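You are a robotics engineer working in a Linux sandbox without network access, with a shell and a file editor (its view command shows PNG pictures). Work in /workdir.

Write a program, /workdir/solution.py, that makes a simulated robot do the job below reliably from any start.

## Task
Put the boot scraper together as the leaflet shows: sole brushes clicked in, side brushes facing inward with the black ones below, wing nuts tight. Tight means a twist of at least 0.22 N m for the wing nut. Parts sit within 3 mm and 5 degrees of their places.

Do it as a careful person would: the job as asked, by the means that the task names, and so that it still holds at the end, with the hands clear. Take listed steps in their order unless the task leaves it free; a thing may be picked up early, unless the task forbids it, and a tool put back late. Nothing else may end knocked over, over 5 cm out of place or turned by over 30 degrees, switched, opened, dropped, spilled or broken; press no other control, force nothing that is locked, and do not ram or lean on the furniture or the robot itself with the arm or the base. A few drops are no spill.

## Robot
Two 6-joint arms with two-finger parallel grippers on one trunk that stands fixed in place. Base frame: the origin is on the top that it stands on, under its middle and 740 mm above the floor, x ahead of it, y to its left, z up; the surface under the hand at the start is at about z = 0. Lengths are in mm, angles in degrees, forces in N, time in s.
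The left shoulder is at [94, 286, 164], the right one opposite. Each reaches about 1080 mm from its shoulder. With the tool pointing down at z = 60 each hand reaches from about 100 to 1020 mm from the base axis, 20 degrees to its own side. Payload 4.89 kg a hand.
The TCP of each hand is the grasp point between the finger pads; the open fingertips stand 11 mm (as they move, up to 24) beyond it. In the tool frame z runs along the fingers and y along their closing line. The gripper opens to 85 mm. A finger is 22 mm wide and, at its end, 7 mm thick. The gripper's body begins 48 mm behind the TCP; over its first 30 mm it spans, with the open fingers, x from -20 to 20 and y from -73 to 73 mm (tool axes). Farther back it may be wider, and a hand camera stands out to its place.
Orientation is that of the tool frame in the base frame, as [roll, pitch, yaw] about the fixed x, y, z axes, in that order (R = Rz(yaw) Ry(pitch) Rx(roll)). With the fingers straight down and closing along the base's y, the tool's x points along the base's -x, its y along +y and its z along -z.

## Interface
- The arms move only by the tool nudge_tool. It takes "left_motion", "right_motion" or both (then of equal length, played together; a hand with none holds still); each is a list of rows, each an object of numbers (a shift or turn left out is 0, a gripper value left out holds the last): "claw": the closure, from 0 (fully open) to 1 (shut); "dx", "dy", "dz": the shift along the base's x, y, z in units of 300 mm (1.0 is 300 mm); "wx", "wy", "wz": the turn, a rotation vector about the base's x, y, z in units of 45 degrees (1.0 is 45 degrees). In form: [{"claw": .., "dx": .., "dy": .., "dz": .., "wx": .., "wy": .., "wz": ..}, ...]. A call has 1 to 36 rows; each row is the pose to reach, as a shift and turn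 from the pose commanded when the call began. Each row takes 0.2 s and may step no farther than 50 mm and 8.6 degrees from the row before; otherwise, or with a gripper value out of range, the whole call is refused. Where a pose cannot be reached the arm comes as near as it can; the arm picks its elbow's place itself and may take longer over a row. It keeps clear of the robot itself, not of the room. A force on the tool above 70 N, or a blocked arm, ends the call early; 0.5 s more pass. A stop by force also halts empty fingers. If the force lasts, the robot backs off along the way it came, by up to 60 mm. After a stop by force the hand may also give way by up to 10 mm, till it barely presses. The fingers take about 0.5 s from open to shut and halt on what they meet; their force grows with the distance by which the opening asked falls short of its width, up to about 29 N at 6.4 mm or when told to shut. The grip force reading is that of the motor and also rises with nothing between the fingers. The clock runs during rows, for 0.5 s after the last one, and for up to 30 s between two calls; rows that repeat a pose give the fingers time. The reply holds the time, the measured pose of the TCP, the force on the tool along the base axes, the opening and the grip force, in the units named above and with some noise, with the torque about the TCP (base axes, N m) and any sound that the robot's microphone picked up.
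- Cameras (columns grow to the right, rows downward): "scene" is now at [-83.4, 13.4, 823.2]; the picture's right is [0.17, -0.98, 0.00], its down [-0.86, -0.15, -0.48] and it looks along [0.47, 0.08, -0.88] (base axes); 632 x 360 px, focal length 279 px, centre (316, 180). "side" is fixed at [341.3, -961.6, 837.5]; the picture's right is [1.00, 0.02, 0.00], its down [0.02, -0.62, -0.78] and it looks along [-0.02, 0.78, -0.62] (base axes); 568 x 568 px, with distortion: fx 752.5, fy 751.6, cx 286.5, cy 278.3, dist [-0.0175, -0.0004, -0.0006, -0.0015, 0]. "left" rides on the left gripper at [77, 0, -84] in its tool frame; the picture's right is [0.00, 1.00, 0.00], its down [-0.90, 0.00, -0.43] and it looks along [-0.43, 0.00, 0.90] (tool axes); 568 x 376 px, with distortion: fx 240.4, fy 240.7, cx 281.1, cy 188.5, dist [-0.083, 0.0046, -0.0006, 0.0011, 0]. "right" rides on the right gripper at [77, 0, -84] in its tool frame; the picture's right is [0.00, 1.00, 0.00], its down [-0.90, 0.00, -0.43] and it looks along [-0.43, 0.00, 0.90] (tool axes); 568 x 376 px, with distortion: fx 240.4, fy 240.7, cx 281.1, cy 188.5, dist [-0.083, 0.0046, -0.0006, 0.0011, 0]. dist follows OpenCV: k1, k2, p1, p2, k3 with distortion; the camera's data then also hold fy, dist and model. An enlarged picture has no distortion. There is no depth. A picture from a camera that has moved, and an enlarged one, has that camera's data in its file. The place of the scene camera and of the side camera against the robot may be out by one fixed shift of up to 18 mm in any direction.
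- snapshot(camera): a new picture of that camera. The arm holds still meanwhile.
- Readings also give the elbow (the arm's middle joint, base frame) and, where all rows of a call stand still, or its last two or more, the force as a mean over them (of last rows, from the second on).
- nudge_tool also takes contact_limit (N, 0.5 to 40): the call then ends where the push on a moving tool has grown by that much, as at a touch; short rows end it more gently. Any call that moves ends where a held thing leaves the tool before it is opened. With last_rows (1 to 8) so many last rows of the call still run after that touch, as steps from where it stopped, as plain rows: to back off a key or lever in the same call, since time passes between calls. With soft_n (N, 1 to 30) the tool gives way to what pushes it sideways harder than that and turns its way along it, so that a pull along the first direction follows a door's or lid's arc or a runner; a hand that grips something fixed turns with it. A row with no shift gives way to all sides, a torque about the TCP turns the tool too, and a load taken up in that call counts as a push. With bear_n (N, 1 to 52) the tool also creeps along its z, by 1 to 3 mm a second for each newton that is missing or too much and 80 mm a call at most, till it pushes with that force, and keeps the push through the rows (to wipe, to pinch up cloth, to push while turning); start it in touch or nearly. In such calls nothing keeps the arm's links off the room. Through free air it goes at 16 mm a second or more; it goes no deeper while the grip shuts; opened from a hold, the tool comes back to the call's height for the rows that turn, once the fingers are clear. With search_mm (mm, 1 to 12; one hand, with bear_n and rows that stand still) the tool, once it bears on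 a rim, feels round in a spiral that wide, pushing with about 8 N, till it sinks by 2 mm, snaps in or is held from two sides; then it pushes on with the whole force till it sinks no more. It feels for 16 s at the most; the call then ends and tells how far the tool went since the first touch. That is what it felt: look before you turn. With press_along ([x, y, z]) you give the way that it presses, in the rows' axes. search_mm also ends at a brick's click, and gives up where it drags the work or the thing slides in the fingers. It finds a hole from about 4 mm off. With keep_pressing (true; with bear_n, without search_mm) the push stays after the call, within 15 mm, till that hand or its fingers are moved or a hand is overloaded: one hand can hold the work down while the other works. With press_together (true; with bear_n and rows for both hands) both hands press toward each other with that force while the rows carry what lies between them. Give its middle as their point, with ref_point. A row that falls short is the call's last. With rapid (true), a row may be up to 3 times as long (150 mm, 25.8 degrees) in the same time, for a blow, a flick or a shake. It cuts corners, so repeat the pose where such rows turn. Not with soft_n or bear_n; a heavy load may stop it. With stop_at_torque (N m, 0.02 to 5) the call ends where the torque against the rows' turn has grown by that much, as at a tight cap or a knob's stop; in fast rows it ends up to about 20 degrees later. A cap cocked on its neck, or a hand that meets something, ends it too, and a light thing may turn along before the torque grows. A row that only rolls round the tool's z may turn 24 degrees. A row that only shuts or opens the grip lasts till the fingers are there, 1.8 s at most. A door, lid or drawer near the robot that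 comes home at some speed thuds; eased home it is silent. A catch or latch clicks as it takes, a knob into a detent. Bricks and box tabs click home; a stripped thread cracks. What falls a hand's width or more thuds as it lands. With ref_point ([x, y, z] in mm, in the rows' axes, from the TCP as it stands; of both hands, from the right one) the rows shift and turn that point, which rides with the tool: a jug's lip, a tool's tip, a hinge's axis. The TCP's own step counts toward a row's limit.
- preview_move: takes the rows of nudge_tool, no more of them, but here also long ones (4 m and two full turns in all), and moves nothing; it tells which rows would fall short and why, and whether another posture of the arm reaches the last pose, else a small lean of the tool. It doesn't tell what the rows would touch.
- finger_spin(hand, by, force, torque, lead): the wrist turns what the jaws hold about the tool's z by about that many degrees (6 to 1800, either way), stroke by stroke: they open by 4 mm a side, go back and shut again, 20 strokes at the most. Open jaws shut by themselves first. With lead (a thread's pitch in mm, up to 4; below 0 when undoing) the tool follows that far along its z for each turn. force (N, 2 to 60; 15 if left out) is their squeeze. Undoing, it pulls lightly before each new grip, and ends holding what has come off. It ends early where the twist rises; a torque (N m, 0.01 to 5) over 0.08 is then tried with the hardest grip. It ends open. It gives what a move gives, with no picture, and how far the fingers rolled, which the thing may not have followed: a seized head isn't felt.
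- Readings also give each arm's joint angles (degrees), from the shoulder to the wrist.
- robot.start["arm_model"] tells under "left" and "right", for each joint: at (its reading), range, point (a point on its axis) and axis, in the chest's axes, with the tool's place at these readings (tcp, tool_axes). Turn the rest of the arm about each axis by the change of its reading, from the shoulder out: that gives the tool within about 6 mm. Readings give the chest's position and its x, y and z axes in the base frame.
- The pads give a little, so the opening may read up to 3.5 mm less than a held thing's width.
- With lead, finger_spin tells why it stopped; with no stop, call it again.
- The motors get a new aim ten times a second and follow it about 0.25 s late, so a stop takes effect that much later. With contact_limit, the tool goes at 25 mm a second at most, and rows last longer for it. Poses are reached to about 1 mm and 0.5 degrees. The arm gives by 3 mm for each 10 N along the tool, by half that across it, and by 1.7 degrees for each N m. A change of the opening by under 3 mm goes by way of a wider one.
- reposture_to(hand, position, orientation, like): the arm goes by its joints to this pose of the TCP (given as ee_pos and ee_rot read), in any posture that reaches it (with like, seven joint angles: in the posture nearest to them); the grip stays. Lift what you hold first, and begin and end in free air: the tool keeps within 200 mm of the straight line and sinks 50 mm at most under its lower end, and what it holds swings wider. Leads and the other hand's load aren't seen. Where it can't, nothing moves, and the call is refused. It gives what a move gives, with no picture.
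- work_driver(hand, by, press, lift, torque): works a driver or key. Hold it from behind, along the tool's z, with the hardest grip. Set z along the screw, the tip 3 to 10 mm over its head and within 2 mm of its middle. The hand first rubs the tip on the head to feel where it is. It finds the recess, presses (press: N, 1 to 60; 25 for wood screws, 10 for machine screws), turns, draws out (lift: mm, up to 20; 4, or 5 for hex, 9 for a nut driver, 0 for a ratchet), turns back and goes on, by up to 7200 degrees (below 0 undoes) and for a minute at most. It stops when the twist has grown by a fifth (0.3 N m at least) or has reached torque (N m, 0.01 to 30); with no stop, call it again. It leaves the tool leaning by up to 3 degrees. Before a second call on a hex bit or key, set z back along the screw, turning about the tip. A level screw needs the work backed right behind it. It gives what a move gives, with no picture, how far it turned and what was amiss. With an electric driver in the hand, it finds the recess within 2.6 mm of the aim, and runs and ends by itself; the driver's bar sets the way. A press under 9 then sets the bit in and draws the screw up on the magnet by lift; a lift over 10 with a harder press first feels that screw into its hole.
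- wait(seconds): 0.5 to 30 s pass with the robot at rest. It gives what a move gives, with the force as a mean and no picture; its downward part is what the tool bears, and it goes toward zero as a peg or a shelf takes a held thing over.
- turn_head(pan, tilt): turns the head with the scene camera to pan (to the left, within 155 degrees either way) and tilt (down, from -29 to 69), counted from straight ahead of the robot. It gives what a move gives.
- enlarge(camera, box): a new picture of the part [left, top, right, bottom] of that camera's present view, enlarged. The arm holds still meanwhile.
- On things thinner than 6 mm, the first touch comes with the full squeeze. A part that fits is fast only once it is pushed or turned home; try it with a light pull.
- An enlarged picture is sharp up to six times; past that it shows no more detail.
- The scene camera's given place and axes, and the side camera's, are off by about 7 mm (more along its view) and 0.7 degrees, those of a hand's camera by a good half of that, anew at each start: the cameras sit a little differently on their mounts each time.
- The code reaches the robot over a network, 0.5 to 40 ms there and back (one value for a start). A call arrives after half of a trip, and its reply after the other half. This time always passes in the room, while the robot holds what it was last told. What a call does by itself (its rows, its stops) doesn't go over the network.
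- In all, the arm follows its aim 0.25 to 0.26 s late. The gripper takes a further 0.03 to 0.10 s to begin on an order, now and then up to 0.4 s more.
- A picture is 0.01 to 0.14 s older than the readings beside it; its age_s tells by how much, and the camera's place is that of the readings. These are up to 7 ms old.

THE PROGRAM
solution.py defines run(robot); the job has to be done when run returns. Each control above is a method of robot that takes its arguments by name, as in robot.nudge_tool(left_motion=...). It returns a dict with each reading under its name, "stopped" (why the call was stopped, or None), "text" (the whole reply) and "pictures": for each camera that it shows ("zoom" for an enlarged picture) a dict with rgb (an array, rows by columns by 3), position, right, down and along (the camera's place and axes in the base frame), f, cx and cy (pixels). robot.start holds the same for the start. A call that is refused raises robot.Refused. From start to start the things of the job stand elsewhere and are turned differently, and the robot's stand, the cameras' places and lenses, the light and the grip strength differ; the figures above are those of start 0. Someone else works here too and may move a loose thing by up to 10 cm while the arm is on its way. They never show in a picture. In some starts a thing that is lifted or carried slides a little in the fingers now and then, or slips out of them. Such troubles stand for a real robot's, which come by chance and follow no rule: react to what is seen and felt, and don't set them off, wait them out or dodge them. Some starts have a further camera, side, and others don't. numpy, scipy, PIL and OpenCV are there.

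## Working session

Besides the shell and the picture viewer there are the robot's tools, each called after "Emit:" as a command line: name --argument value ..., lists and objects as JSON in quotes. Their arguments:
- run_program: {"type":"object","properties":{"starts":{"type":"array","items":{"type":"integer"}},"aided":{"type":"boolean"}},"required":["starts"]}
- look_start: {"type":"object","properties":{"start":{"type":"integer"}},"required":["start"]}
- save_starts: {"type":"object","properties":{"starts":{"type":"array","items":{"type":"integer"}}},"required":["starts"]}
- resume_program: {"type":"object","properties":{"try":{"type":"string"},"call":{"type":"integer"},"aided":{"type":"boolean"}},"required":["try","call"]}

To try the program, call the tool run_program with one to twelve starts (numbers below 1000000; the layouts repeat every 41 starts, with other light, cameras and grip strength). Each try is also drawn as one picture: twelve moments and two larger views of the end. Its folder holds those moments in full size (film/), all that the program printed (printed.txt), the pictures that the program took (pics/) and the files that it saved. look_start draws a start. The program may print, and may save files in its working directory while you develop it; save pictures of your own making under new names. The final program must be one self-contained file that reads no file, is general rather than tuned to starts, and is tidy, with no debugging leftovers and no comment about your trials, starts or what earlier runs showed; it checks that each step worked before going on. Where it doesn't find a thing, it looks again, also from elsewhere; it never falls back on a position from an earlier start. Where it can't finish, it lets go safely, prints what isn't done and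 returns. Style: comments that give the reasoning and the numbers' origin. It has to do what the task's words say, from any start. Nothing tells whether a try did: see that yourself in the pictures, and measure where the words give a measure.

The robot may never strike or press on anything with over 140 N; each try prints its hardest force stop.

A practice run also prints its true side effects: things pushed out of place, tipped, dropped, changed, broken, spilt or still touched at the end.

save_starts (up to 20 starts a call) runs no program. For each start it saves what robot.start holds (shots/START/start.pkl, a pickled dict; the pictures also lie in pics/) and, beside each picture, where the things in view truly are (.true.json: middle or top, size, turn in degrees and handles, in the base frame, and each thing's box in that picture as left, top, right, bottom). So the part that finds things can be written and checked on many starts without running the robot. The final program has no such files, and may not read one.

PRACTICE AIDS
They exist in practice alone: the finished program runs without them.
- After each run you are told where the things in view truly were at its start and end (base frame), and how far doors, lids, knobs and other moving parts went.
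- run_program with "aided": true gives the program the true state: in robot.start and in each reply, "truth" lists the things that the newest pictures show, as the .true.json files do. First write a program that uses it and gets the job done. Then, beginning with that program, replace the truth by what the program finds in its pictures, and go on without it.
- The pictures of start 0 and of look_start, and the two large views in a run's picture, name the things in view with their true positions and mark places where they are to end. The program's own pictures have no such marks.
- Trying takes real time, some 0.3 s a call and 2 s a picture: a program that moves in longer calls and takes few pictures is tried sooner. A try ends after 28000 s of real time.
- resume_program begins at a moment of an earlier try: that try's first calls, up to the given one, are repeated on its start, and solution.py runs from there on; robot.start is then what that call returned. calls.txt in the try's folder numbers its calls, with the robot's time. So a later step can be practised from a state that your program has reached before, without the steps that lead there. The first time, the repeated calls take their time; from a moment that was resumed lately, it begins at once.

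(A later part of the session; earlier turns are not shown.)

```bash
cd /workdir; cat src/p6*.py src/p7*.py
```

```text
# ---------------------------------------------------------------- finding things by their colours

def ramp(value, low, high):
    return np.clip((value - low) / (high - low), 0, 1)


def surfaces(plan):
    """How much each cell looks like each material, 0 to 1.

    Red and blue tint against the table's, as measured: wood 0.16, -0.18; yellow bristles and brass
    0.17, -0.7; steel -0.05, 0.16; paper -0.04, 0.12; the base -0.26, 0.05; red bristles 0.2 to
    0.7, -0.2. Bristles that are black or red are also darker than any shadow.
    """
    bare = plan.tint[plan.seen & (norm(plan.tint[..., :2]) < 0.08) & (plan.tint[..., 2] > -1.2)]
    here = np.median(bare, 0) if len(bare) > 0.1 * plan.seen.size else 0  # the light differs from place to place
    red, blue, light = np.moveaxis((plan.tint - here) * ~plan.glare[..., None], -1, 0)
    dark, golden, green = ramp(light, -0.8, -1.15), ramp(blue, -0.3, -0.45), ramp(red, -0.12, -0.19)
    table = ramp(np.hypot(red, blue), 0.09, 0.045) * ramp(light, -1.6, -1.2)
    return {"table": table,
            "green": green * ramp(blue, 0.2, 0.14),
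            "ground": np.maximum(table, green),
            "gap": 0.4 + 0.6 * np.maximum(table, green),  # may hold a neighbour's side, seen at a slant
            "grey": ramp(blue - red, 0.05, 0.14) * (1 - green) * ramp(light, -1.3, -1.0),
            "wood": ramp(red, 0.06, 0.11) * ramp(red, 0.32, 0.26) * (1 - golden) * ramp(light, -1.4, -1.0),
            "golden": golden * ramp(red, 0.42, 0.3),
            "black": dark * ramp(red, 0.15, 0.06) * (1 - green),
            "red": dark * ramp(red, 0.06, 0.16) * ramp(blue, -0.6, -0.4),
            "filled": 1 - table}


def grid(xs, ys):
    return np.array(list(itertools.product(xs, ys)), float)


def spread(half, count):
    return np.linspace(-half, half, count)


def ring(radius, count=12):
    return radius * heading(np.arange(count) * 360 / count)


def frame(half_length, half_width, count):
    return np.r_[grid(spread(half_length, count), (-half_width, half_width)),
                 grid((-half_length, half_length), spread(half_width * 0.6, count))]


def side_brush_pattern(bristles):
    return 24, 360, [(bristles, grid(spread(68, 9), (4, 13, 22))), ("wood", grid(spread(74, 8), (-23, -13, -4))),
                     ("gap", np.r_[grid((-85, 85), (-20, -6, 10)), grid(spread(60, 4), (-34, 34))])]


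# For each kind: the height at which it is looked for, the turn after which it looks the same, and
# the places in its own frame that have to show a certain material.
PATTERNS = {
    BASE: (13, 180, [("green", frame(115, 94, 7)), ("filled", grid(spread(90, 4), spread(70, 4))),
                     ("table", frame(129, 107, 7))]),
    BLACK: side_brush_pattern("black"),
    YELLOW: side_brush_pattern("golden"),
    SOLE: (28, 180, [("red", grid(spread(57, 9), (-12, 0, 12))), ("gap", frame(74, 26, 4))]),
    BAR: (42, 180, [("grey", grid(spread(62, 14), (0,))), ("ground", grid(spread(55, 5), (-13,))),
                    ("ground", grid(spread(55, 5), (13,))), ("ground", grid((-72, 72, -80, 80), (0,)))]),
    NUT: (13, 180, [("golden", ring(5.5, 8)), ("golden", grid((-16, -12, 12, 16), (0,))),
                    ("ground", np.r_[grid((-16, 16), (-10, 10)), grid((0,), (-15, 15)), grid((-28, 28), (0,))])]),
    SLEEVE: (28, 0, [("grey", ring(6.5)), ("ground", ring(14))]),
}
# A match is the product of a pattern's shares. Below these, other things can match as well as parts.
SURE_MATCH = {BASE: 0.55, BLACK: 0.5, YELLOW: 0.5, SOLE: 0.65, BAR: 0.8, NUT: 0.68, SLEEVE: 0.88}
LEAST_MATCH = 0.3


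def find(kind, pictures, centre, reach, taken, z=0.0):
    """Things of a kind with their middle within reach of a point, to a few mm, the best first.

    Places inside the boxes of taken are left out.
    """
    height, period, pattern = PATTERNS[kind]
    cell = float(np.clip(kind.width / 12, 1.5, 4))
    half = reach + 0.8 * kind.length + 20
    plan = Plan(pictures, centre - half, centre + half, z + height, cell)
    looks = {name: np.where(plan.seen, look, 0.3).astype(np.float32) for name, look in surfaces(plan).items()}

    def match(places, yaws):
        """The score at each place for each yaw."""
        scores = 1.0
        for name, points in pattern:
            at = (places[:, None, None] + points @ about_z(yaws)[:, :2, :2].swapaxes(1, 2) - plan.low) / cell
            shares = cv2.remap(looks[name], at.reshape(len(places), -1, 2).astype(np.float32),
                               None, cv2.INTER_LINEAR)
            scores = scores * shares.reshape(at.shape[:-1]).mean(-1)
        return scores

    size = int(min(kind.width, 100) / cell) | 1
    likely = (cv2.blur(looks[pattern[0][0]] * plan.seen, (size, size)) > 0.12) & (norm(plan.xy - centre) < reach)
    if kind in (SLEEVE, BAR):  # steel parts stand in the open, unlike the like-coloured paper
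        likely &= cv2.blur(looks["ground"], (3 * size, 3 * size)) > 0.45
    if kind is BAR:
        likely &= looks["grey"] > 0.6
    spacing = 1 if kind is SLEEVE else 2
    places = plan.xy[::spacing, ::spacing][likely[::spacing, ::spacing]]
    places = places[box_distance(on_table(places) + height * UP / 4, taken) > 0]
    yaw_step = 300 * spacing * cell / 2.5 / kind.length
    yaws = np.arange(0, period or 1, yaw_step)
    if not len(places):
        return []
    scores = np.concatenate([match(chunk, yaws) for chunk in np.array_split(places, len(places) // 500 + 1)])
    found = []
    while scores.max() > LEAST_MATCH / 2 and len(found) < 8:
        place, yaw = np.unravel_index(scores.argmax(), scores.shape)
        near = places[place] + grid(spread(4 * cell, 13), spread(4 * cell, 13))
        turns = yaws[yaw] + spread(yaw_step, 9) * bool(period)
        fine = match(near, turns)
        weights = np.maximum(fine - 0.93 * fine.max(), 0)  # the middle of a flat top
        thing = Thing(kind, weights.sum(1) @ near / weights.sum(), weights.sum(0) @ turns / weights.sum(),
                      z, float(fine.max()))
        scores[box_distance(on_table(places), [thing.box()]) < kind.width / 2] = 0
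        scores[place] = 0
        found.append(thing)
    return sorted((thing for thing in found if thing.score > LEAST_MATCH), key=lambda thing: -thing.score)


def easels(plan):
    """Wedges for the leaflets, which lean back on easels that reach to the table's far edge."""
    far = plan.xy[..., 0].max()
    paper = (plan.tint[..., 1] - plan.tint[..., 0] > 0.085) & (plan.xy[..., 0] > far - 260)
    paper[:, -1] = paper[0] = True  # closes the printed figures that the plan's border cuts
    wedges = []
    for patch in plan.patches(ndimage.binary_fill_holes(paper), 60, 10000):
        rows = np.unique(patch[:, 1])
        fronts = np.array([patch[patch[:, 1] == y, 0].min() for y in rows])
        at_front = fronts < np.percentile(fronts, 20) + 25  # farther back, the sheet hides more than it covers
        rows, fronts = rows[at_front], fronts[at_front]
        slope = theilslopes(fronts, rows)[0] if np.ptp(rows) > 300 else 0.0
        yaw = -np.degrees(np.arctan(slope))
        # The sheet is 420 wide and rises 265 over 193; the plan may end before its right side does.
        right, left = min(rows.min(), rows.max() - 420), rows.max()
        front = np.array([np.median(fronts - slope * rows) + slope * (left + right) / 2, (left + right) / 2])
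        wedges.append(box(front + (193 / 2 - plan.cell) * heading(yaw), yaw, 193, left - right + 6, 265, wedge=True))
        wedges.append(box(front + 220 * heading(yaw), yaw, 60, left - right + 6, 265))
    return wedges


def clutter(plan, known):
    """Boxes round the other strongly coloured things, taken to be as high as the highest part."""
    other = (norm(plan.tint[..., :2]) > 0.2) | (plan.tint[..., 2] < -1.5)
    patches = [patch for patch in plan.patches(other, 5, 100)
               if np.median(box_distance(on_table(patch), known)) > 12 and patch[:, 0].min() < plan.xy[..., 0].max() - 180]
    shapes = [cv2.minAreaRect(patch.astype(np.float32)) for patch in patches]
    return [box(middle, yaw, size[0] + 4, size[1] + 4, 42) for middle, size, yaw in shapes]


def sort_out(candidates, wanted):
    """The likeliest things that don't overlap, the big ones first, as many as are wanted of a kind."""
    kept = []
    for thing in sorted(candidates, key=lambda thing: -thing.score - thing.kind.width / 100):
        free = all(box_distance(on_table(thing.xy), [other.box()]) > thing.kind.width / 3
                   for other in kept if other.kind is not BASE or thing.z == 0)
        if free and sum(other.kind is thing.kind for other in kept) < wanted.get(thing.kind, 0):
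            kept.append(thing)
    return kept


# ---------------------------------------------------------------- measuring things by their edges

def line_edge(start, end, z, count, weight=1.0, foot=None):
    """Rows of x, y, z, z of the foot, outward normal and weight; the outside is on the right.

    An edge with a foot is an outline: seen from its outside, it lies at the foot of the upright face.
    """
    along = np.subtract(end, start)
    normal = np.array([along[1], -along[0]]) / norm(along)
    rest = [z, z if foot is None else foot, *normal, weight / count]
    return np.c_[np.linspace(start, end, count), np.tile(rest, (count, 1))]


def round_edge(centre, radius, z, weight=1.0, foot=None, angles=np.arange(0, 360, 10)):
    rest = np.ones((len(angles), 1))
    return np.c_[centre + radius * heading(angles), z * rest, (z if foot is None else foot) * rest,
                 heading(angles), weight / len(angles) * rest]


def both_ends(edges):
    """The edges, and the same turned by half a turn."""
    return np.r_[edges, edges * [-1, -1, 1, 1, -1, -1, 1]]


@dataclass(frozen=True, eq=False)
class Outline:
    """Edges of a thing. inside tells which way the tints change on entering it, if that is known."""
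    edges: np.ndarray
    inside: tuple = None
    blur: float = 0.25


HUB_ANGLES = np.r_[25:156:10]
SIDE_BRUSH_OUTLINE = Outline(np.r_[round_edge((-50, -13.5), 5, 26), round_edge((50, -13.5), 5, 26),
                                   line_edge((-70, -0.5), (70, -0.5), 26, 30, 0.5)], blur=0.5)
OUTLINES = {
    BLACK: SIDE_BRUSH_OUTLINE,
    YELLOW: SIDE_BRUSH_OUTLINE,
    SOLE: Outline(both_ends(np.r_[line_edge((65, -15), (65, 15), 16, 25, foot=0),
                                  line_edge((-55, -18), (62, -18), 16, 40, foot=0)]), (1, -0.7, 0), 0.5),
    BAR: Outline(both_ends(np.r_[line_edge((65, -2), (65, 2), 42, 9, 0.5),
                                 line_edge((-60, -2.8), (60, -2.8), 42, 40)]), (-1, 1, 0), 0.4),
    SLEEVE: Outline(np.r_[round_edge((0, 0), 8.9, 28), round_edge((0, 0), 4.6, 28, 0.6)]),
    NUT: Outline(both_ends(np.r_[round_edge((0, 0), 8.4, 10.5, foot=0, angles=HUB_ANGLES),
                                 line_edge((11, -2), (17, -2), 17, 6, 0.15, foot=10),
                                 line_edge((17, 2), (11, 2), 17, 6, 0.15, foot=10)]), (0.1, -0.35, 0)),
}
# A stud's top is a plain disc: an edge round it, and none inside.
STUD_OUTLINE = Outline(np.r_[round_edge((0, 0), 3, 0), round_edge((0, 0), 1.9, 0, -0.5),
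                             round_edge((0, 0), 0.9, 0, -0.3)], blur=0.15)


def measure(picture, thing, outline, reach, turn=0.0):
    """The thing moved to where its edges fit the picture best, with the fit as its score (0 to 1).

    reach is how far to search, along and across the thing, and turn by how many degrees.
    """
    pixel = picture.pixel_size(thing.points(outline.edges[:, :3]).mean(0))
    reach = np.broadcast_to(np.asarray(reach, float), 2)
    radius = norm(outline.edges[:, :2]).max()
    step = max(1.5 * outline.blur, pixel, reach.max() / 20)
    spans, score = np.r_[reach, np.radians(turn) * radius], 0.0
    while step > 0.015:
        if step >= outline.blur / 3 or not score:
            blur = max(max(outline.blur, 0.7 * step) / pixel, 0.9)
            tint = tints(cv2.GaussianBlur(picture.rgb.astype(np.float32), (0, 0), blur) + 8)
            tint = tint * [2, 2, 1] if outline.inside is None else tint @ np.array(outline.inside)[:, None]
            # Scaled so that a clean step of the tints by 1 gives 1, whatever the blur.
            slopes = [2.5 * blur * slope.astype(np.float32) for slope in np.gradient(tint, axis=(1, 0))]
        local, foot = outline.edges[:, :3].copy(), outline.edges[:, 3]
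        normals, weights = on_table(outline.edges[:, 4:6]) @ about_z(thing.yaw).T, outline.edges[:, 6]
        facing = ((picture.place - thing.points(local)) * normals).sum(1) > 0
        local[facing, 2] = foot[facing]
        points = thing.points(local)
        pixels = picture.project(points)
        across = (picture.project(points + np.cross(UP, normals)) - pixels) @ [[0, -1], [1, 0]]
        across *= np.sign((across * (picture.project(points + normals) - pixels)).sum(1))[:, None] / norm(across)[:, None]
        # How the pixels move for a mm along, a mm across, and a turn by a mm at the radius.
        motions = [on_table(heading(thing.yaw)), on_table(heading(thing.yaw + 90)),
                   np.cross(UP, points - on_table(thing.xy)) / radius]
        moves = np.stack([(picture.project(points + m) - picture.project(points - m)) / 2 for m in motions])
        trials = np.array(list(itertools.product(*[step * np.arange(-n, n + 1) for n in np.ceil(spans / step)])))
        scores = []
        for chunk in np.array_split(trials, len(trials) // 4000 + 1):
            at = (pixels + np.tensordot(chunk, moves, 1)).astype(np.float32)
            change = sum(cv2.remap(slope, at, None, cv2.INTER_LINEAR).reshape(*at.shape[:2], -1)
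                         * across[:, axis, None].astype(np.float32) for axis, slope in enumerate(slopes))
            change = norm(change) if outline.inside is None else np.maximum(-change[..., 0], 0)
            scores.append(change / (change + 0.1) @ (weights * picture.shows(points)))
        scores = np.concatenate(scores)
        best, score = trials[scores.argmax()], scores.max() / max(weights[weights > 0].sum(), 1e-9) + 1e-9
        thing = replace(thing, xy=thing.points([*best[:2], 0])[:2], yaw=thing.yaw + np.degrees(best[2] / radius))
        spans, step = np.minimum(spans, step), step / 3
    return replace(thing, score=float(score))



@dataclass
class Sighting:
    """Where the top of a stud shows in a picture."""
    picture: Picture
    index: int
    pixel: np.ndarray

    def miss(self, base):
        top = stud_tops(base)[self.index]
        return (self.picture.project(top) - self.pixel) * self.picture.pixel_size(top)


def sight_stud(picture, base, index, reach):
    top = stud_tops(base)[index]
    stud = measure(picture, Thing(BASE, top[:2], 0, top[2]), STUD_OUTLINE, reach)
    whole = picture.shows(stud.points(on_table(ring(4.5)))).all()
    # Tops fit with 0.4 and more, other things with 0.32 at most.
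    return [Sighting(picture, index, picture.project(stud.points([0, 0, 0])))] if whole and stud.score > 0.35 else []


def fit_base(base, sightings, cameras=()):
    """The base where the sightings put it. Cameras that are named have their mounts fitted too."""
    def moved(change):
        for i, camera in enumerate(cameras):
            camera.mount = change[4 + 6 * i:10 + 6 * i]
        return replace(base, xy=base.xy + change[:2], yaw=base.yaw + change[2], z=base.z + change[3])

    # What to expect: a mount is out by 4 mm and half a degree, a sighting by 0.15 mm.
    leeway = np.r_[50, 50, 10, 1 if cameras else 0.01, np.tile([4, 4, 4, 0.5, 0.5, 0.5], len(cameras))]

    def misses(change):
        trial = moved(change)
        return np.concatenate([sighting.miss(trial) for sighting in sightings] + [0.15 * change / leeway])

    change = np.zeros(len(leeway))
    for loss, scale in (("soft_l1", 1.0), ("cauchy", 0.3)):
        change = least_squares(misses, change, loss=loss, f_scale=scale, x_scale=leeway).x
    return moved(change)
```

```bash
cd /workdir; cat src/p8*.py; cat dev/spy.py dev/tail_collect.py dev/util.py
```

```text
# ---------------------------------------------------------------- choosing grips

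GRIP_GAP = 2.0  # least gap beside the fingers and the arm on the slow way down
LOOK_RISE = 70.0  # over its grip, where the fingers clear the highest part, the hand looks at a part


@dataclass
class Grip:
    hand: Hand
    kind: Kind
    local: np.ndarray  # the hand's pose in the part's own frame
    opening: float
    width: float  # of the part between the pads
    level: np.ndarray  # local once the part has lined up with the pads
    cost: float = 0.0

    def pose(self, thing):
        """The hand's pose when the part is where the thing is."""
        tilt = about_z(thing.yaw)[:2, :2] @ self.local[3:5]
        return self.hand.arm.unwound(np.r_[thing.points(self.local[:3]), tilt, self.local[5] + thing.yaw])

    def part(self, pose):
        """Where the part is when the hand has that pose."""
        yaw = pose[5] - self.local[5]
        foot = pose[:3] - about_z(yaw) @ self.local[:3]
        return Thing(self.kind, foot[:2], yaw, foot[2])

    def load(self):
        """The part as spheres in the tool frame."""
        spine = Thing(self.kind, np.zeros(2), 0).spine()
        return np.c_[(spine - self.local[:3]) @ tool_axes(self.local),
                     np.full(len(spine), max(self.kind.width, self.kind.height) / 2)]


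def grips(hand, kind, upright):
    """Ways to hold a part. To be fitted it is held upright at its middle, else any way will do."""
    long = kind.length > 100
    yaws = ANY_YAW if kind is SLEEVE else (0, 180)
    if kind is NUT and not upright:
        yaws = (0, 180, -20, 20, 160, 200, 90, 270)  # the last two span the wings
    shifts = (0, -15, 15, -30, 30) if long and not upright else (0,)
    leans = (0,) if upright else (0, -12, 12, -24, 24, -36, 36)
    rolls = (0, -8, 8, -15, 15, -23, 23, -30, 30) if long and not upright else (0,)
    for yaw, shift, lean, roll in itertools.product(yaws, shifts, leans, rolls):
        width = kind.length if kind is NUT and yaw % 180 == 90 else kind.width
        # The fingers' lowest corner stays clear of the table, and the higher finger must get a hold.
        leaning, rolling = np.abs(np.sin(np.radians([lean, roll])))
        tips = max(kind.tips, 2.5 + 11 * leaning + (width / 2 + 8) * rolling)
        if tips + width / 2 * rolling > kind.height - 7 or (roll and abs(lean) > 12):
            continue
        local, level = make_pose((0, 0), 0, yaw, lean, roll), make_pose((0, 0), 0, yaw, lean)
        for pose in local, level:
            pose[:3] = [shift, 0, tips + 8] - (fingertip(width) - 8) * tool_axes(pose)[:, 2]
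        cost = abs(lean) + abs(shift) + 2 * abs(roll) + (kind is NUT) * abs(wrap(yaw, 180)) / 2
        for spare in (kind.opening - kind.width, 7):
            yield Grip(hand, kind, local, width + spare, width, level, cost + kind.opening - kind.width - spare)


def way_down_gap(hand, poses, opening, boxes):
    """Least gap round the arm and round the fingers on the way straight down to each pose."""
    poses = np.atleast_2d(poses)
    gaps = box_distance(from_tool(poses, finger_points(opening).reshape(-1, 3)), boxes).min(1)
    for share in (0, 0.4, 1):
        left = gaps >= GRIP_GAP
        if left.any():
            on_the_way = poses[left] + share * np.outer(TRAVEL_Z - poses[left, 2], np.r_[UP, 0, 0, 0])
            gaps[left] = np.minimum(gaps[left], hand.room_left(on_the_way, NOTHING, boxes, fingers=False))
    return gaps


def tightness(gap):
    return 5 * max(12 - gap, 0)


def clear_grips(hand, part, upright):
    """The grips with which the hand gets at a part where it lies and sees it, the best first."""
    boxes, clear = hand.room.boxes(without=part), []
    options = list(grips(hand, part.kind, upright))
    for opening in {grip.opening for grip in options}:
        group = [grip for grip in options if grip.opening == opening]
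        poses = np.array([grip.pose(part) for grip in group])
        sights = np.linspace(from_tool(poses, CAMERA_AT[None])[:, 0] + LOOK_RISE * UP, part.points(UP), 12)
        in_view = box_distance(sights, hand.room.furniture()).min(0) > 5
        clear += [replace(grip, cost=grip.cost + tightness(gap))
                  for grip, gap in zip(group, way_down_gap(hand, poses, opening, boxes) * in_view) if gap >= GRIP_GAP]
    return sorted(clear, key=lambda grip: grip.cost)


def fitting_gaps(hand, place, base):
    """For each yaw of the hand over the base, the gap that the arm keeps as it fits a part."""
    upright = next(grips(hand, place.kind, upright=True))
    poses = [upright.pose(place.on(base, yaw)) for yaw in ANY_YAW]
    gaps = way_down_gap(hand, poses, place.kind.opening, hand.room.furniture())
    if place.kind is NUT:  # from there, each stroke goes half a turn clockwise
        gaps = np.min([np.roll(gaps, shift) for shift in range(len(ANY_YAW) // 2 + 1)], 0)
    return dict(zip(ANY_YAW, gaps))


def out_of_reach(hands, base, gap):
    """Whether the base has a place at which neither hand can work with that gap."""
    for place in itertools.chain(*STEPS):
        yaws = [(yaw + flip) % 360 for yaw in place.yaws for flip in (0, 180)]
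        if not any(max(map(fitting_gaps(hand, place, base).get, yaws)) >= gap for hand in hands):
            return True
    return False


def best_fitting(hands, parts, places):
    """The grip, part, place and yaw with which a part is best taken straight to a place, or None."""
    base, ways = hands[0].room.base, []
    for hand in hands:
        picks = [(grip, part) for part in parts for grip in clear_grips(hand, part, upright=True)]
        for place in places if picks else ():
            gaps = fitting_gaps(hand, place, base)
            for (grip, part), yaw in itertools.product(picks, place.yaws):
                gap = gaps[(yaw + grip.local[5]) % 360]
                if gap >= GRIP_GAP:
                    turn = abs(wrap(base.yaw + yaw - part.yaw))
                    cost = grip.cost + tightness(gap) - min(gap, 60) / 6 + 6 * hand.parked + turn / 60
                    ways.append((cost, grip, part, place, yaw))
    return min(ways, key=lambda way: way[0])[1:] if ways else None


def free_spots(room, kind):
    """Where a part could be put down in the kit's half of the table, roomy spots near the base first."""
    far, left = room.corner
    spots = [Thing(kind, xy, yaw) for xy in grid(np.arange(120, far - 90, 25), np.arange(left - 880, left - 90, 25))
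             for yaw in ((0, 45, 90, 135) if kind.length > 100 else (0,))]
    gaps = box_distance([spot.spine() for spot in spots], room.boxes()).min(1) - kind.width / 2
    costs = norm([spot.xy - room.base.xy for spot in spots]) - 6 * np.minimum(gaps, 45)
    return [spots[i] for i in np.argsort(costs) if gaps[i] > 22]


def best_spot(grip, hands, places):
    """A free spot where the grip can put its part down so that it can go on to one of the places."""
    room = grip.hand.room
    spots = free_spots(room, grip.kind)
    turns = (0, 180) if grip.kind.length > 100 else range(0, 360, 45)
    for some in np.array_split(spots, len(spots) // 40 + 1):
        some = [replace(spot, yaw=spot.yaw + turn) for spot in some for turn in turns]
        gaps = way_down_gap(grip.hand, [grip.pose(spot) for spot in some], grip.opening, room.boxes()) if some else ()
        for spot in itertools.islice((spot for spot, gap in zip(some, gaps) if gap > 12), 0, None, 3):
            way = best_fitting(hands, [spot], places) if places else None
            if (way and way[0].cost < 15) or (not places and any(clear_grips(hand, spot, True) for hand in hands)):
                return spot
    return None

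import pickle, time
OUT=open('log.txt','w',buffering=1)
NAMES={'sole brush':SOLE,'scraper bar':BAR,'spacer sleeve':SLEEVE,'stiff side brush':BLACK,'soft side brush':YELLOW,'wing nut':NUT,'scraper base':BASE}
def thing_of(t):
    k=NAMES[t['name']]
    return Thing(k,np.array(t['centre'][:2],float),t['yaw']-(90 if k in (SOLE,BLACK,YELLOW) else 0),t['foot_top_z'][0])
class Spy:
    def __init__(s,robot): s.r=robot; s.start=robot.start; s.Refused=robot.Refused; s.truth={}; s.note(robot.start)
    def note(s,r):
        for t in r.get('truth',[]):
            if t['name'] in NAMES: s.truth[(t['name'],round(t['centre'][0]/8),round(t['centre'][1]/8))]=t
        s.last=r
    def __getattr__(s,n):
        def f(**k):
            r=getattr(s.r,n)(**k); s.note(r); return r
        return f
def pack(p,hand,tag,**k):
    return dict(tag=tag,side=hand.side,pose=hand.pose,other=hand.other.pose,width=hand.width,img=cv2.imencode('.jpg',p.rgb,[cv2.IMWRITE_JPEG_QUALITY,98,cv2.IMWRITE_JPEG_SAMPLING_FACTOR,cv2.IMWRITE_JPEG_SAMPLING_FACTOR_444])[1],hidden=np.packbits(p.hidden),
      place=p.given_place,axes=p.given_axes,focal=p.focal,centre=p.centre,dist=p.distortion,**k)

import pickle, time
OUT=open('log.txt','w',buffering=1)
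NAMES={'sole brush':SOLE,'scraper bar':BAR,'spacer sleeve':SLEEVE,'stiff side brush':BLACK,'soft side brush':YELLOW,'wing nut':NUT,'scraper base':BASE}
def thing_of(t):
    k=NAMES[t['name']]
    return Thing(k,np.array(t['centre'][:2],float),t['yaw']-(90 if k in (SOLE,BLACK,YELLOW) else 0),t['foot_top_z'][0])
class Spy:
    def __init__(s,robot): s.r=robot; s.start=robot.start; s.Refused=robot.Refused; s.truth={}; s.note(robot.start)
    def note(s,r):
        for t in r.get('truth',[]):
            if t['name'] in NAMES: s.truth[(t['name'],round(t['centre'][0]/8),round(t['centre'][1]/8))]=t
        s.last=r
    def __getattr__(s,n):
        def f(**k):
            r=getattr(s.r,n)(**k); s.note(r); return r
        return f
def pack(p,hand,tag,**k):
    return dict(tag=tag,side=hand.side,pose=hand.pose,other=hand.other.pose,width=hand.width,img=cv2.imencode('.jpg',p.rgb,[cv2.IMWRITE_JPEG_QUALITY,98,cv2.IMWRITE_JPEG_SAMPLING_FACTOR,cv2.IMWRITE_JPEG_SAMPLING_FACTOR_444])[1],hidden=np.packbits(p.hidden),
      place=p.given_place,axes=p.given_axes,focal=p.focal,centre=p.centre,dist=p.distortion,**k)
def run(robot):
    robot=Spy(robot); D=[]
    room=Room(); L,R=Hand(robot,'left',room),Hand(robot,'right',room); L.other,R.other=R,L
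    first=[h.picture_from(robot.start['pictures'][h.side]) for h in (L,R)]
    for p,h in zip(first,(L,R)): learn_table_tint(p); D.append(pack(p,h,'first'))
    room.corner=table_corner(first); print('corner',room.corner,file=OUT)
    try:
        for h in (L,R):
            for x,y in ([(520,room.corner[1]-170),(520,room.corner[1]-430),(225,room.corner[1]-430),(225,room.corner[1]-170)] if h is L else [(225,room.corner[1]-690),(520,room.corner[1]-690),(520,room.corner[1]-950),(225,room.corner[1]-950)]):
                t0=time.process_time()
                T=np.array([x,y,20.]); v=h.viewpoint(T,400,300)
                print(h.side,x,y,v,file=OUT)
                if v is None: continue
                h.travel(v[0]); print('  at',np.round(h.pose,1),h.reply['time_s'],time.process_time()-t0,file=OUT)
                D.append(pack(h.snapshot(),h,'survey'))
                p=h.zoom(T+np.c_[190*heading(np.arange(0,360,20)),np.zeros(18)]); print('  zoom',p.rgb.shape,p.focal,file=OUT)
                D.append(pack(p,h,'surveyzoom'))
        things=[]
        for t in robot.truth.values():
            t=thing_of(t)
            if not any(o.kind is t.kind and norm(o.xy-t.xy)<10 for o in things): things.append(t)
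        room.base=[t for t in things if t.kind is BASE][0]; room.loose=[t for t in things if t.kind is not BASE]
        far,left=room.corner
        room.fixtures=[box((far-215+15*i+100,y),0,200,450,21*(i+1)) for i in range(13) for y in (left-465,left-1150)]
        for h in (R,L):
            for yaw,lean,z in ((-100,0,200),(-30,25,200),(30,-10,260),(100,13,190)):
                c=[make_pose(room.base.xy+heading(yaw+dy)*(77-(z+84-100)*np.tan(np.radians(SIGHT-lean)))+heading(a)*r,z+dz,yaw+dy,lean) for dy in (0,-20,20) for r in (0,50,100) for a in range(0,360,60) for dz in (0,60)]
                cost=[abs(dy)+r+dz for dy in (0,-20,20) for r in (0,50,100) for a in range(0,360,60) for dz in (0,60)]
                c=h.arm.unwound(c); i=h.first_clear(c,cost); print('cal',h.side,yaw,None if i is None else cost[i],file=OUT)
                if i is None: continue
                h.travel(c[i]); D.append(pack(h.snapshot(),h,'base'))
                view=h.view(h.pose)
                for k,s in enumerate(stud_tops(room.base)):
                    if view.shows(s): D.append(pack(h.zoom([s]),h,'stud',k=k))
            for t in sorted(room.loose,key=lambda t:t.xy[1]):
                if (t.xy[1]>room.base.xy[1])!=(h is L): continue
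                yaws=range(0,360,30) if t.kind is SLEEVE else (t.yaw,t.yaw+180)
                c=[make_pose(t.xy,TRAVEL_Z,y,l,r) for y in yaws for l in (0,-15,15,-30,30) for r in (0,-15,15)]
                c=h.arm.unwound(c); cost=norm(c[:,3:5])+.05*np.abs(c[:,5]-h.pose[5]); i=h.first_clear(c,cost)
                print('look',h.side,t.kind.name,t.xy,None if i is None else np.round(c[i]),file=OUT)
                if i is None: continue
                try: h.travel(c[i],t.kind.opening)
                except Trouble as e: print(e,h.reply['text'],file=OUT); continue
                D.append(pack(h.snapshot(),h,'look',kind=t.kind.name,xy=t.xy,yaw=t.yaw))
                D.append(pack(h.zoom(t.corners(15)),h,'lookzoom',kind=t.kind.name,xy=t.xy,yaw=t.yaw))
    finally:
        pickle.dump(dict(pics=D,truth=list(robot.truth.values())),open('data.pkl','wb'))
        print('cpu',time.process_time(),file=OUT)
import numpy as np, cv2, pickle, json, glob, os
from scipy.spatial.transform import Rotation as Rot
def project(pic,P):
    P=np.atleast_2d(P)-pic['position']
    z=P@pic['along']; x=P@pic['right']/z; y=P@pic['down']/z
    bad=z<=0
    if 'dist' in pic and pic['dist'] is not None:
        k1,k2,p1,p2,k3=pic['dist']; r2=x*x+y*y; g=1+k1*r2+k2*r2*r2; bad|=r2>3.5
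        x,y=x*g+2*p1*x*y+p2*(r2+2*x*x), y*g+p1*(r2+2*y*y)+2*p2*x*y
    o=np.c_[pic['f']*x+pic['cx'],pic.get('fy',pic['f'])*y+pic['cy']]; o[bad]=-1e4
    return o
def rays(pic,uv):
    uv=np.atleast_2d(np.array(uv,float))
    K=np.array([[pic['f'],0,pic['cx']],[0,pic.get('fy',pic['f']),pic['cy']],[0,0,1]])
    n=cv2.undistortPointsIter(uv[:,None],K,np.array(pic.get('dist',np.zeros(5)),float),None,None,(3,40,1e-9))[:,0]
    return n[:,:1]*pic['right']+n[:,1:]*pic['down']+pic['along']
def onplane(pic,uv,z):
    d=rays(pic,uv); return pic['position']+d*((z-pic['position'][2])/d[:,2:])
def ortho(pic,x0,x1,y0,y1,res,z=0):
    xs=np.arange(x1,x0,-res); ys=np.arange(y1,y0,-res)
    X,Y=np.meshgrid(xs,ys,indexing='ij')
    uv=project(pic,np.c_[X.ravel(),Y.ravel(),np.full(X.size,z)]).reshape(*X.shape,2).astype(np.float32)
    return cv2.remap(pic['rgb'],uv[...,0],uv[...,1],cv2.INTER_LINEAR)
def loadpic(path):
    d=json.load(open(path[:-4]+'.json'))
    d={k:(np.array(v,float) if isinstance(v,list) else v) for k,v in d.items()}
    d['rgb']=cv2.imread(path)[:,:,::-1].copy(); return d
def start(s): return pickle.load(open(f'/workdir/shots/{s}/start.pkl','rb'))
def truth(s):
    T={}
    for f in glob.glob(f'/workdir/shots/{s}/pics/*.true.json'):
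        for t in json.load(open(f))['things']: T[(t['name'],tuple(t['centre']))]=t
    return list(T.values())
def grid(ims,n,size=None):
    if size: ims=[cv2.resize(i,size,interpolation=cv2.INTER_AREA) for i in ims]
    ims=[np.dstack([i]*3) if i.ndim==2 else i for i in ims]
    while len(ims)%n: ims.append(np.zeros_like(ims[0]))
    return np.vstack([np.hstack(ims[i:i+n]) for i in range(0,len(ims),n)])
def save(name,im): cv2.imwrite('/workdir/v/'+name+'.png',im[:,:,::-1] if im.ndim==3 else im)
def unpack(d,cams):
    import main as M
    p=M.Picture.__new__(M.Picture)
    p.rgb=cv2.imdecode(d['img'],1); p.camera=cams[d['side']]
    p.given_place,p.given_axes,p.focal,p.centre,p.distortion=d['place'],d['axes'],d['focal'],d['centre'],d['dist']
    p.hidden=np.unpackbits(d['hidden'])[:p.rgb.shape[0]*p.rgb.shape[1]].reshape(p.rgb.shape[:2])
    p.meta=d; return p
NAMES={'sole brush':'SOLE','scraper bar':'BAR','spacer sleeve':'SLEEVE','stiff side brush':'BLACK','soft side brush':'YELLOW','wing nut':'NUT','scraper base':'BASE'}
def thing_of(t):
    import main as M
    k=getattr(M,NAMES[t['name']])
    return M.Thing(k,np.array(t['centre'][:2],float),t['yaw']-(90 if k in (M.SOLE,M.BLACK,M.YELLOW) else 0),t['foot_top_z'][0])
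def load(path):
    import main as M
    D=pickle.load(open(path,'rb')); cams={'left':M.Camera(),'right':M.Camera()}
    P=[unpack(d,cams) for d in D['pics']]
    for p in P:
        if p.meta['tag']=='first': M.learn_table_tint(p)
    things=[]
    for t in D['truth']:
        t=thing_of(t)
        if not any(o.kind is t.kind and np.linalg.norm(o.xy-t.xy)<10 for o in things): things.append(t)
    return P,things,cams
def world(s):
    import main as M
    d=pickle.load(open('/workdir/dev/rooms.pkl','rb'))[s]; room=M.Room(); room.corner,room.fixtures,room.clutter=d['corner'],d['fixtures'],d['clutter']
    K={k.name:k for k in list(M.KIT)+[M.BASE]}; T=[M.Thing(K[n],xy,yaw) for n,xy,yaw in d['things']]
    room.base=[t for t in T if t.kind is M.BASE][0]; room.loose=[t for t in T if t.kind is not M.BASE]
    class R: pass
    R.start=start(s); R.start.setdefault('text','')
    L,Rr=M.Hand(R,'left',room),M.Hand(R,'right',room); L.other,Rr.other=Rr,L
    return room,(L,Rr)
```

```bash
cd /workdir; cat dev/t7.py; echo ------; cat dev/t8.py; echo -----; cat dev/t9.py; echo ------; cat dev/t11.py; echo -----; cat dev/t12.py; ls runs data; ls runs/016* | head -30
```

```text
from util import *
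import main as M, time,sys
np.set_printoptions(precision=2,suppress=True,linewidth=170)
ok={}; bad={}; tm={}; miss=[]; ims=[]
def draw(im,plan,b,col):
    x,y,c,s,l,w=b[:6]; P=np.array([x,y])+np.array([[l,w],[l,-w],[-l,-w],[-l,w]])@np.array([[c,s],[-s,c]])
    cv2.polylines(im,[np.round((P-plan.low)/plan.cell).astype(np.int32)],True,col,1)
for s in (0,1,2,3,4,5,6,7,9,12,14,16,17,18):
    P,T,c=load(f'../data/look{s}.pkl')
    S=[p for p in P if p.meta['tag'] in('survey','surveyzoom')]
    t0=time.time()
    room=M.Room(); room.corner=M.table_corner(S); far,left=room.corner
    plan=M.Plan(S,(90,left-1250),room.corner-8,0,3.0)
    room.fixtures=M.easels(plan); t1=time.time()
    cand=[]
    for a,b in zip(S[::2],S[1::2]):
        d=b.rays(np.array([[284.,188]]))[0]; cen=(b.place-d*(b.place[2]-20)/d[2])[:2]
        for kind in M.PATTERNS:
            t=time.time(); cand+=M.find(kind,[a,b],cen,235,room.boxes()); tm[kind.name]=tm.get(kind.name,0)+time.time()-t
    F=M.sort_out(cand,{**M.KIT,M.BASE:1})
    room.base=[f for f in F if f.kind is M.BASE][0]; room.loose=[f for f in F if f.kind is not M.BASE]
    cl=M.clutter(plan,room.boxes())
    print(s,np.round(room.corner),len(F),len(T),len(room.fixtures),len(cl),np.round(M.table_corner(P[:2])-room.corner),np.round(np.array(room.fixtures)[::2,[0,1,3,5]].ravel()*[1,1,57,2,1,1,57,2]-[far,left,0,0]*2),'%.1f %.1f'%(t1-t0,time.time()-t1))
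    for f in cand:
        m=[t for t in T if t.kind is f.kind and np.linalg.norm(t.xy-f.xy)<20]; kept=any(f is g for g in F)
        if m and kept:
            t=m[0]; per=M.PATTERNS[f.kind][1]
            ok.setdefault(f.kind.name,[]).append((f.score,np.linalg.norm(t.xy-f.xy),abs(M.wrap(t.yaw-f.yaw,per)) if per else 0)); t.score=max(t.score,f.score)
        elif not m: bad.setdefault(f.kind.name,[]).append((round(f.score,2),s,np.round(f.xy).tolist(),'KEPT' if kept else ''))
    miss+=[(s,t.kind.name,t.xy.tolist(),round(t.score,2)) for t in T if t.score<.5]
    im=np.clip(np.exp(np.stack([plan.tint[...,0]+plan.tint[...,2],plan.tint[...,2],plan.tint[...,1]+plan.tint[...,2]],-1))*140,0,255).astype(np.uint8); im[~plan.seen]=0
    for b in room.fixtures: draw(im,plan,b,(0,255,255))
    for b in cl: draw(im,plan,b,(255,0,255))
    for f in F: draw(im,plan,f.box(),(0,255,0))
    room.loose=[]; ims.append(cv2.copyMakeBorder(im,0,420-im.shape[0],0,230-im.shape[1],0))
for k,v in ok.items():
    v=np.array(v); print('%18s'%k,len(v),*[np.percentile(v[:,i],[0,10,50,90,100]) for i in range(3)],'t %.2f'%(tm[k]/14)); print('      bad',len(bad.get(k,[])),sorted(bad.get(k,[]))[::-1][:7])
print(miss); save('a',grid(ims,7))
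------
from util import *
import main as M, time,sys
np.set_printoptions(precision=2,suppress=True,linewidth=170)
cal={}
for s in (0,1,2,3,4,5,6,7,9,12,14,16,17,18):
    P,T,c=load(f'../data/look{s}.pkl')
    base=[t for t in T if t.kind is M.BASE][0]; obs=[]; t0=time.time(); n=0; fl=0; sc=[]
    for p in P:
        if p.meta['tag']=='base':
            F=M.find(M.BASE,[p],base.xy,40,[M.box((0,0),0,1,1,1)]); b=F[0] if F else base; sc.append(b.score)
            b.yaw=base.yaw+M.wrap(b.yaw-base.yaw,180)
        if p.meta['tag']=='stud':
            obs+=M.sight_stud(p,b,p.meta['k'],12); n+=1
            fl+=len(M.sight_stud(p,M.replace(b,yaw=b.yaw+180),3-p.meta['k'],12))
    t1=time.time()
    r=M.fit_base(b,obs,[c['left'],c['right']])
    e=np.array([np.linalg.norm(o.miss(r)) for o in obs]); cal[s]=np.r_[c['left'].mount,c['right'].mount]
    print(s,len(obs),n,fl,'%.1fs %.1f'%(t1-t0,time.time()-t1),np.array(sc),r.xy-base.xy,'%.2f %.2f'%(r.yaw-base.yaw,r.z),'res',np.percentile(e,[50,90,100]),np.round(M.table_corner([p for p in P if p.meta['tag'].startswith('survey')])-[0,base.xy[1]]),np.round(M.table_corner(P[:2])-[0,base.xy[1]]))
pickle.dump(cal,open('cal.pkl','wb'))
-----
from t12 import *
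room,H=world(8); p=min(room.loose,key=lambda t:np.linalg.norm(t.xy-(407,505))); h=H[0]
print([(q.kind.name,q.xy,q.yaw) for q in room.loose if M.norm(q.xy-p.xy)<200], len(room.furniture()),len(room.scraper()))
for g in M.grips(h,p.kind,False):
    if g.opening<45 and g.local[5]==0 and g.local[3]>15 and abs(g.local[4])<13: print(g.local,why(h,g.pose(p),g.opening,room.boxes(p)))
------
from util import *
import main as M,time,sys
np.set_printoptions(precision=0,suppress=True,linewidth=170)
for s in map(int,sys.argv[1:]) if sys.argv[1:] else range(20):
    room,H=world(s); t0=time.time(); out=[]
    if M.out_of_reach(H,room.base,4):
        for d in (20,32,45,70,100):
            ok=[st for st in M.STUDS if not M.out_of_reach(H,M.replace(room.base,xy=room.base.points([*(d*st/M.norm(st)),0])[:2]),8)]
            if ok: break
        out.append('DRAG %d %s'%(d,ok)); st=ok[0]; room.base=M.replace(room.base,xy=room.base.points([*(d*st/M.norm(st)),0])[:2])
        out.append('way:%s'%[p.kind.name for p in room.loose if M.box_distance(p.spine()*[1,1,0],room.scraper()).min()<p.kind.width/2+6])
        room.loose=[p for p in room.loose if M.box_distance(p.spine()*[1,1,0],room.scraper()).min()>=p.kind.width/2+6]
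    for step in M.STEPS:
        k=step[0].kind
        for n in range(12):
            parts=[p for p in room.loose if p.kind is k]; places=[p for p in step if p not in room.filled]
            if not parts or not places: break
            w=M.best_fitting(H,parts,places)
            if w:
                if w[0].cost>30: out.append('(%s %.0f)'%(k.name,w[0].cost))
                room.filled.append(w[2]); room.loose=[p for p in room.loose if p is not w[1]]; continue
            G=sorted([(g,p) for p in parts for h in H for g in M.clear_grips(h,p,False)[:1]],key=lambda a:a[0].cost)
            if not G: out.append('[%s %s NO GRIP]'%(k.name,[p.xy for p in parts])); break
            g,p=G[0]; room.loose=[q for q in room.loose if q is not p]
            spot=M.best_spot(M.replace(g,local=g.level),H,places)
            out.append('[%s %s %s%.0f %s->%s]'%(k.name.split()[0],p.xy,g.hand.side[0],g.cost,g.local[3:],spot and spot.xy))
            if spot: room.loose.append(spot)
    print(s,'%.0fs'%(time.time()-t0),' '.join(out),flush=True)
-----
from util import *
import main as M,time
np.set_printoptions(precision=0,suppress=True,linewidth=170)
def why(h,pose,opening,boxes):
    out=[]
    for z in (pose[2],190):
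        p=M.at_height(pose,z); c,r,able=h.arm.spheres(p); c=c[0]; able=able>2
        d=np.array([M.box_distance(c[6:-4],[b])-r[6:-4] for b in boxes]); i,j=np.unravel_index(d.argmin(),d.shape)
        o,orr,_=h.other.arm.spheres(h.other.park_pose()); g=np.linalg.norm(c[6:-4,None]-o[0],axis=-1)-r[6:-4,None]-orr-10; a,b=np.unravel_index(g.argmin(),g.shape)
        s=np.linalg.norm(c[29:,None]-c[:16],axis=-1)-r[29:,None]-r[:16]; e,f=np.unravel_index(s.argmin(),s.shape)
        out.append('%s box%d/s%d %.0f'%('' if able[0] else 'UNABLE',i,j+6,d.min())+(' oth s%d/%d %.0f'%(a+6,b,g.min()) if g.min()<10 else '')+(' self s%d/%d %.0f'%(e+29,f,s.min()) if s.min()<10 else ''))
    f=np.array([M.box_distance(M.from_tool(pose,M.finger_points(opening).reshape(-1,3)),[b]).min() for b in boxes])
    return '%s yaw%.0f: '%(h.side,pose[5])+' | '.join(out)+' fing box%d %.1f'%(f.argmin(),f.min())
if __name__=='__main__':
  for s,st,i in ((1,1,0),(3,1,0),(18,1,0),(18,3,0),(18,3,1),(18,5,0),(1,5,0)):
    room,H=world(s); pl=M.STEPS[st][i]; print(s,pl.kind.name,pl.on(room.base).xy)
    for h in H:
        g=next(M.grips(h,pl.kind,True))
        for f in (0,180): print('    ',why(h,g.pose(pl.on(room.base,pl.yaws[0]+f)),pl.kind.width,room.furniture()))
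  for s,xy in ((1,(316,104)),(2,(248,438)),(4,(412,683)),(5,(349,454)),(8,(407,505)),(8,(538,457)),(12,(253,696)),(13,(649,354)),(14,(265,467)),(15,(282,-37))):
    room,H=world(s); p=min(room.loose,key=lambda t:np.linalg.norm(t.xy-xy)); print(s,p.kind.name,p.xy,p.yaw,room.corner)
    room.loose=[q for q in room.loose if list(M.KIT).index(q.kind)>=list(M.KIT).index(p.kind)]
    for h in H:
        for g in list(M.grips(h,p.kind,True))[1::2]: print('    ',why(h,g.pose(p),g.opening,room.boxes(p)))
data:
look0.pkl
look1.pkl
look12.pkl
look14.pkl
look16.pkl
look17.pkl
look18.pkl
look2.pkl
look3.pkl
look4.pkl
look5.pkl
look6.pkl
look7.pkl
look9.pkl

runs:
002_start0
003_start0
004_start0
004_start2
004_start6
005_start0
006_start0
007_start0
008_start0
009_start0
010_start0
011_start0
012_start0
012_start18
013_start1
013_start12
013_start14
013_start16
013_start17
013_start2
013_start3
013_start4
013_start5
013_start6
013_start7
013_start9
016_start3
calls.txt
data.pkl
film
film.png
log.txt
pics
printed.txt
solution.py
```

View /workdir/start0/pics/000_side.png

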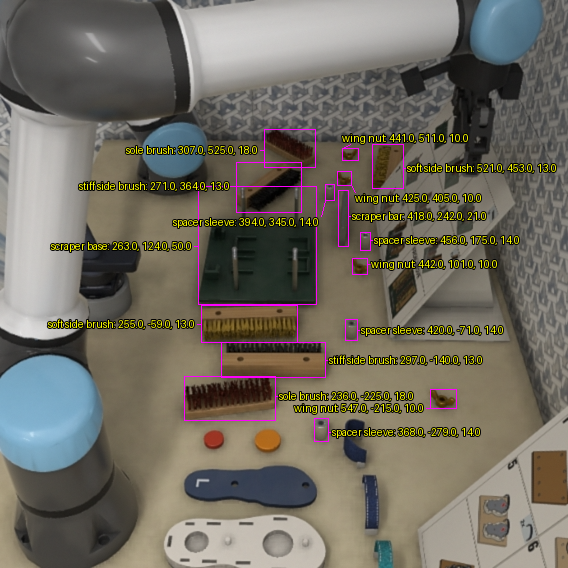

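View /workdir/start0/pics/000_scene.png

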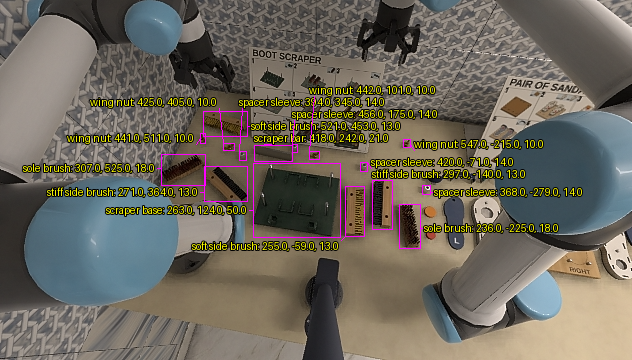

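```bash
cd /workdir; for r in 008 009 010 011; do echo == $r; wc -l runs/${r}_start0/solution.py; done; sed -n '/^def run/,$p' runs/011_start0/solution.py | head -120; echo; sed -n '/^def run/,$p' runs/010_start0/solution.py | head -90
```

```text
== 008
89 runs/008_start0/solution.py
== 009
95 runs/009_start0/solution.py
== 010
82 runs/010_start0/solution.py
== 011
80 runs/011_start0/solution.py
def run(robot):
    A=Arm(robot,'right')
    A.go([330,50,200],Rdown(100))
    def put(xy,yaw,sy,to):
        off=pick(A,xy,yaw,3+24.3,34)
        R=Rdown(to); P=C+B@[95,sy,0]-R@off
        A.go(P+[0,0,170],R); A.exact(P+[0,0,100.5+27.3+3],R); A.b('over'); A.tr('wing nut',P,(220,200,345,330))
        A.still(10,bear_n=2.5); A.b('bear')
        return P
    P=put([442,101],128,65,120)
    z0=A.pose()[0][2]
    for k in range(16):
        A.send([[0,0,-.625*i/8,0,0,-22.5*i] for i in range(1,9)],stop_at_torque=.1,**(dict(bear_n=3) if k==0 else dict(soft_n=2) if k%2 else {})); A.b('turn %d'%k)
        if A.r['stopped']: break
        if k in (0,1,2): A.tr('wing nut',P,(220,200,345,330))
        if k%2: P=A.pose()[0]
        A.still(claw=cl(50))
        A.send([[0,0,0,0,0,22.5*i] for i in range(1,9)])
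        A.exact(np.r_[P[:2],z0-.625*(k+1)],Rdown(120))
        A.still(claw=1)
    A.still(3); A.b('still'); A.tr('wing nut',P,(220,200,345,330))
    for i in range(30):
        A.send([[0,0,0,0,0,-4]]*4); A.b('step')
        if i%4==3: A.tr('wing nut',P,(220,200,345,330))
        if abs(A.r['right_moment'][2])>.75 or 'heard' in A.r['text']: break
    A.tr('wing nut',P,(220,200,345,330)); A.tr('scraper base',P,(0,0,568,376))
    A.still(claw=cl(50)); A.b('open'); A.up(60); A.tr('wing nut',P)

def run(robot):
    A=Arm(robot,'right')
    A.go([330,50,200],Rdown(100))
    def put(xy,yaw,sy,to):
        off=pick(A,xy,yaw,2+24.3,34)
        A.tr('wing nut',np.array(xy))
        R=Rdown(to); P=C+B@[95,sy,0]-R@off
        A.go(P+[0,0,170],R); A.exact(P+[0,0,100.5+26.3+3],R); A.b('over'); A.tr('wing nut',P,(220,200,345,330))
        for n,f in ((6,2),(6,3),(4,4)):
            A.still(n,bear_n=f); A.b('bear %d'%f)
        A.tr('wing nut',P,(220,200,345,330))
        return P
    P=put([442,101],128,65,120)
    for k in range(16):
        A.send([[0,0,0,0,0,-22.5*i] for i in range(1,9)],bear_n=3,stop_at_torque=.3); A.b('turn')
        stopped=A.r['stopped']
        if k in (0,1,4) or stopped: A.tr('wing nut',P,(220,200,345,330))
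        if stopped: break
        A.still(claw=cl(50))
        A.send([[0,0,0,0,0,22.5*i] for i in range(1,9)]); A.b('back')
        p=A.pose()[0]; A.exact(np.r_[P[:2],p[2]],Rdown(120))
        A.still(claw=1); A.b('shut')
    A.still(3); A.b('still')
    A.still(claw=cl(50)); A.up(60); A.tr('wing nut',P)
    A.go([400,-100,200],Rdown(0))
    P=put([547,-215],-31,-35,90)
    A.r=robot.finger_spin(hand='right',by=720,force=15,torque=.3,lead=1.25); A.b('spin'); A.tr('wing nut',P,(220,200,345,330))
    A.r=robot.finger_spin(hand='right',by=1800,force=15,torque=.3,lead=1.25); A.b('spin'); A.tr('wing nut',P,(220,200,345,330))
    A.cmd=A.pose(); A.up(60)
```

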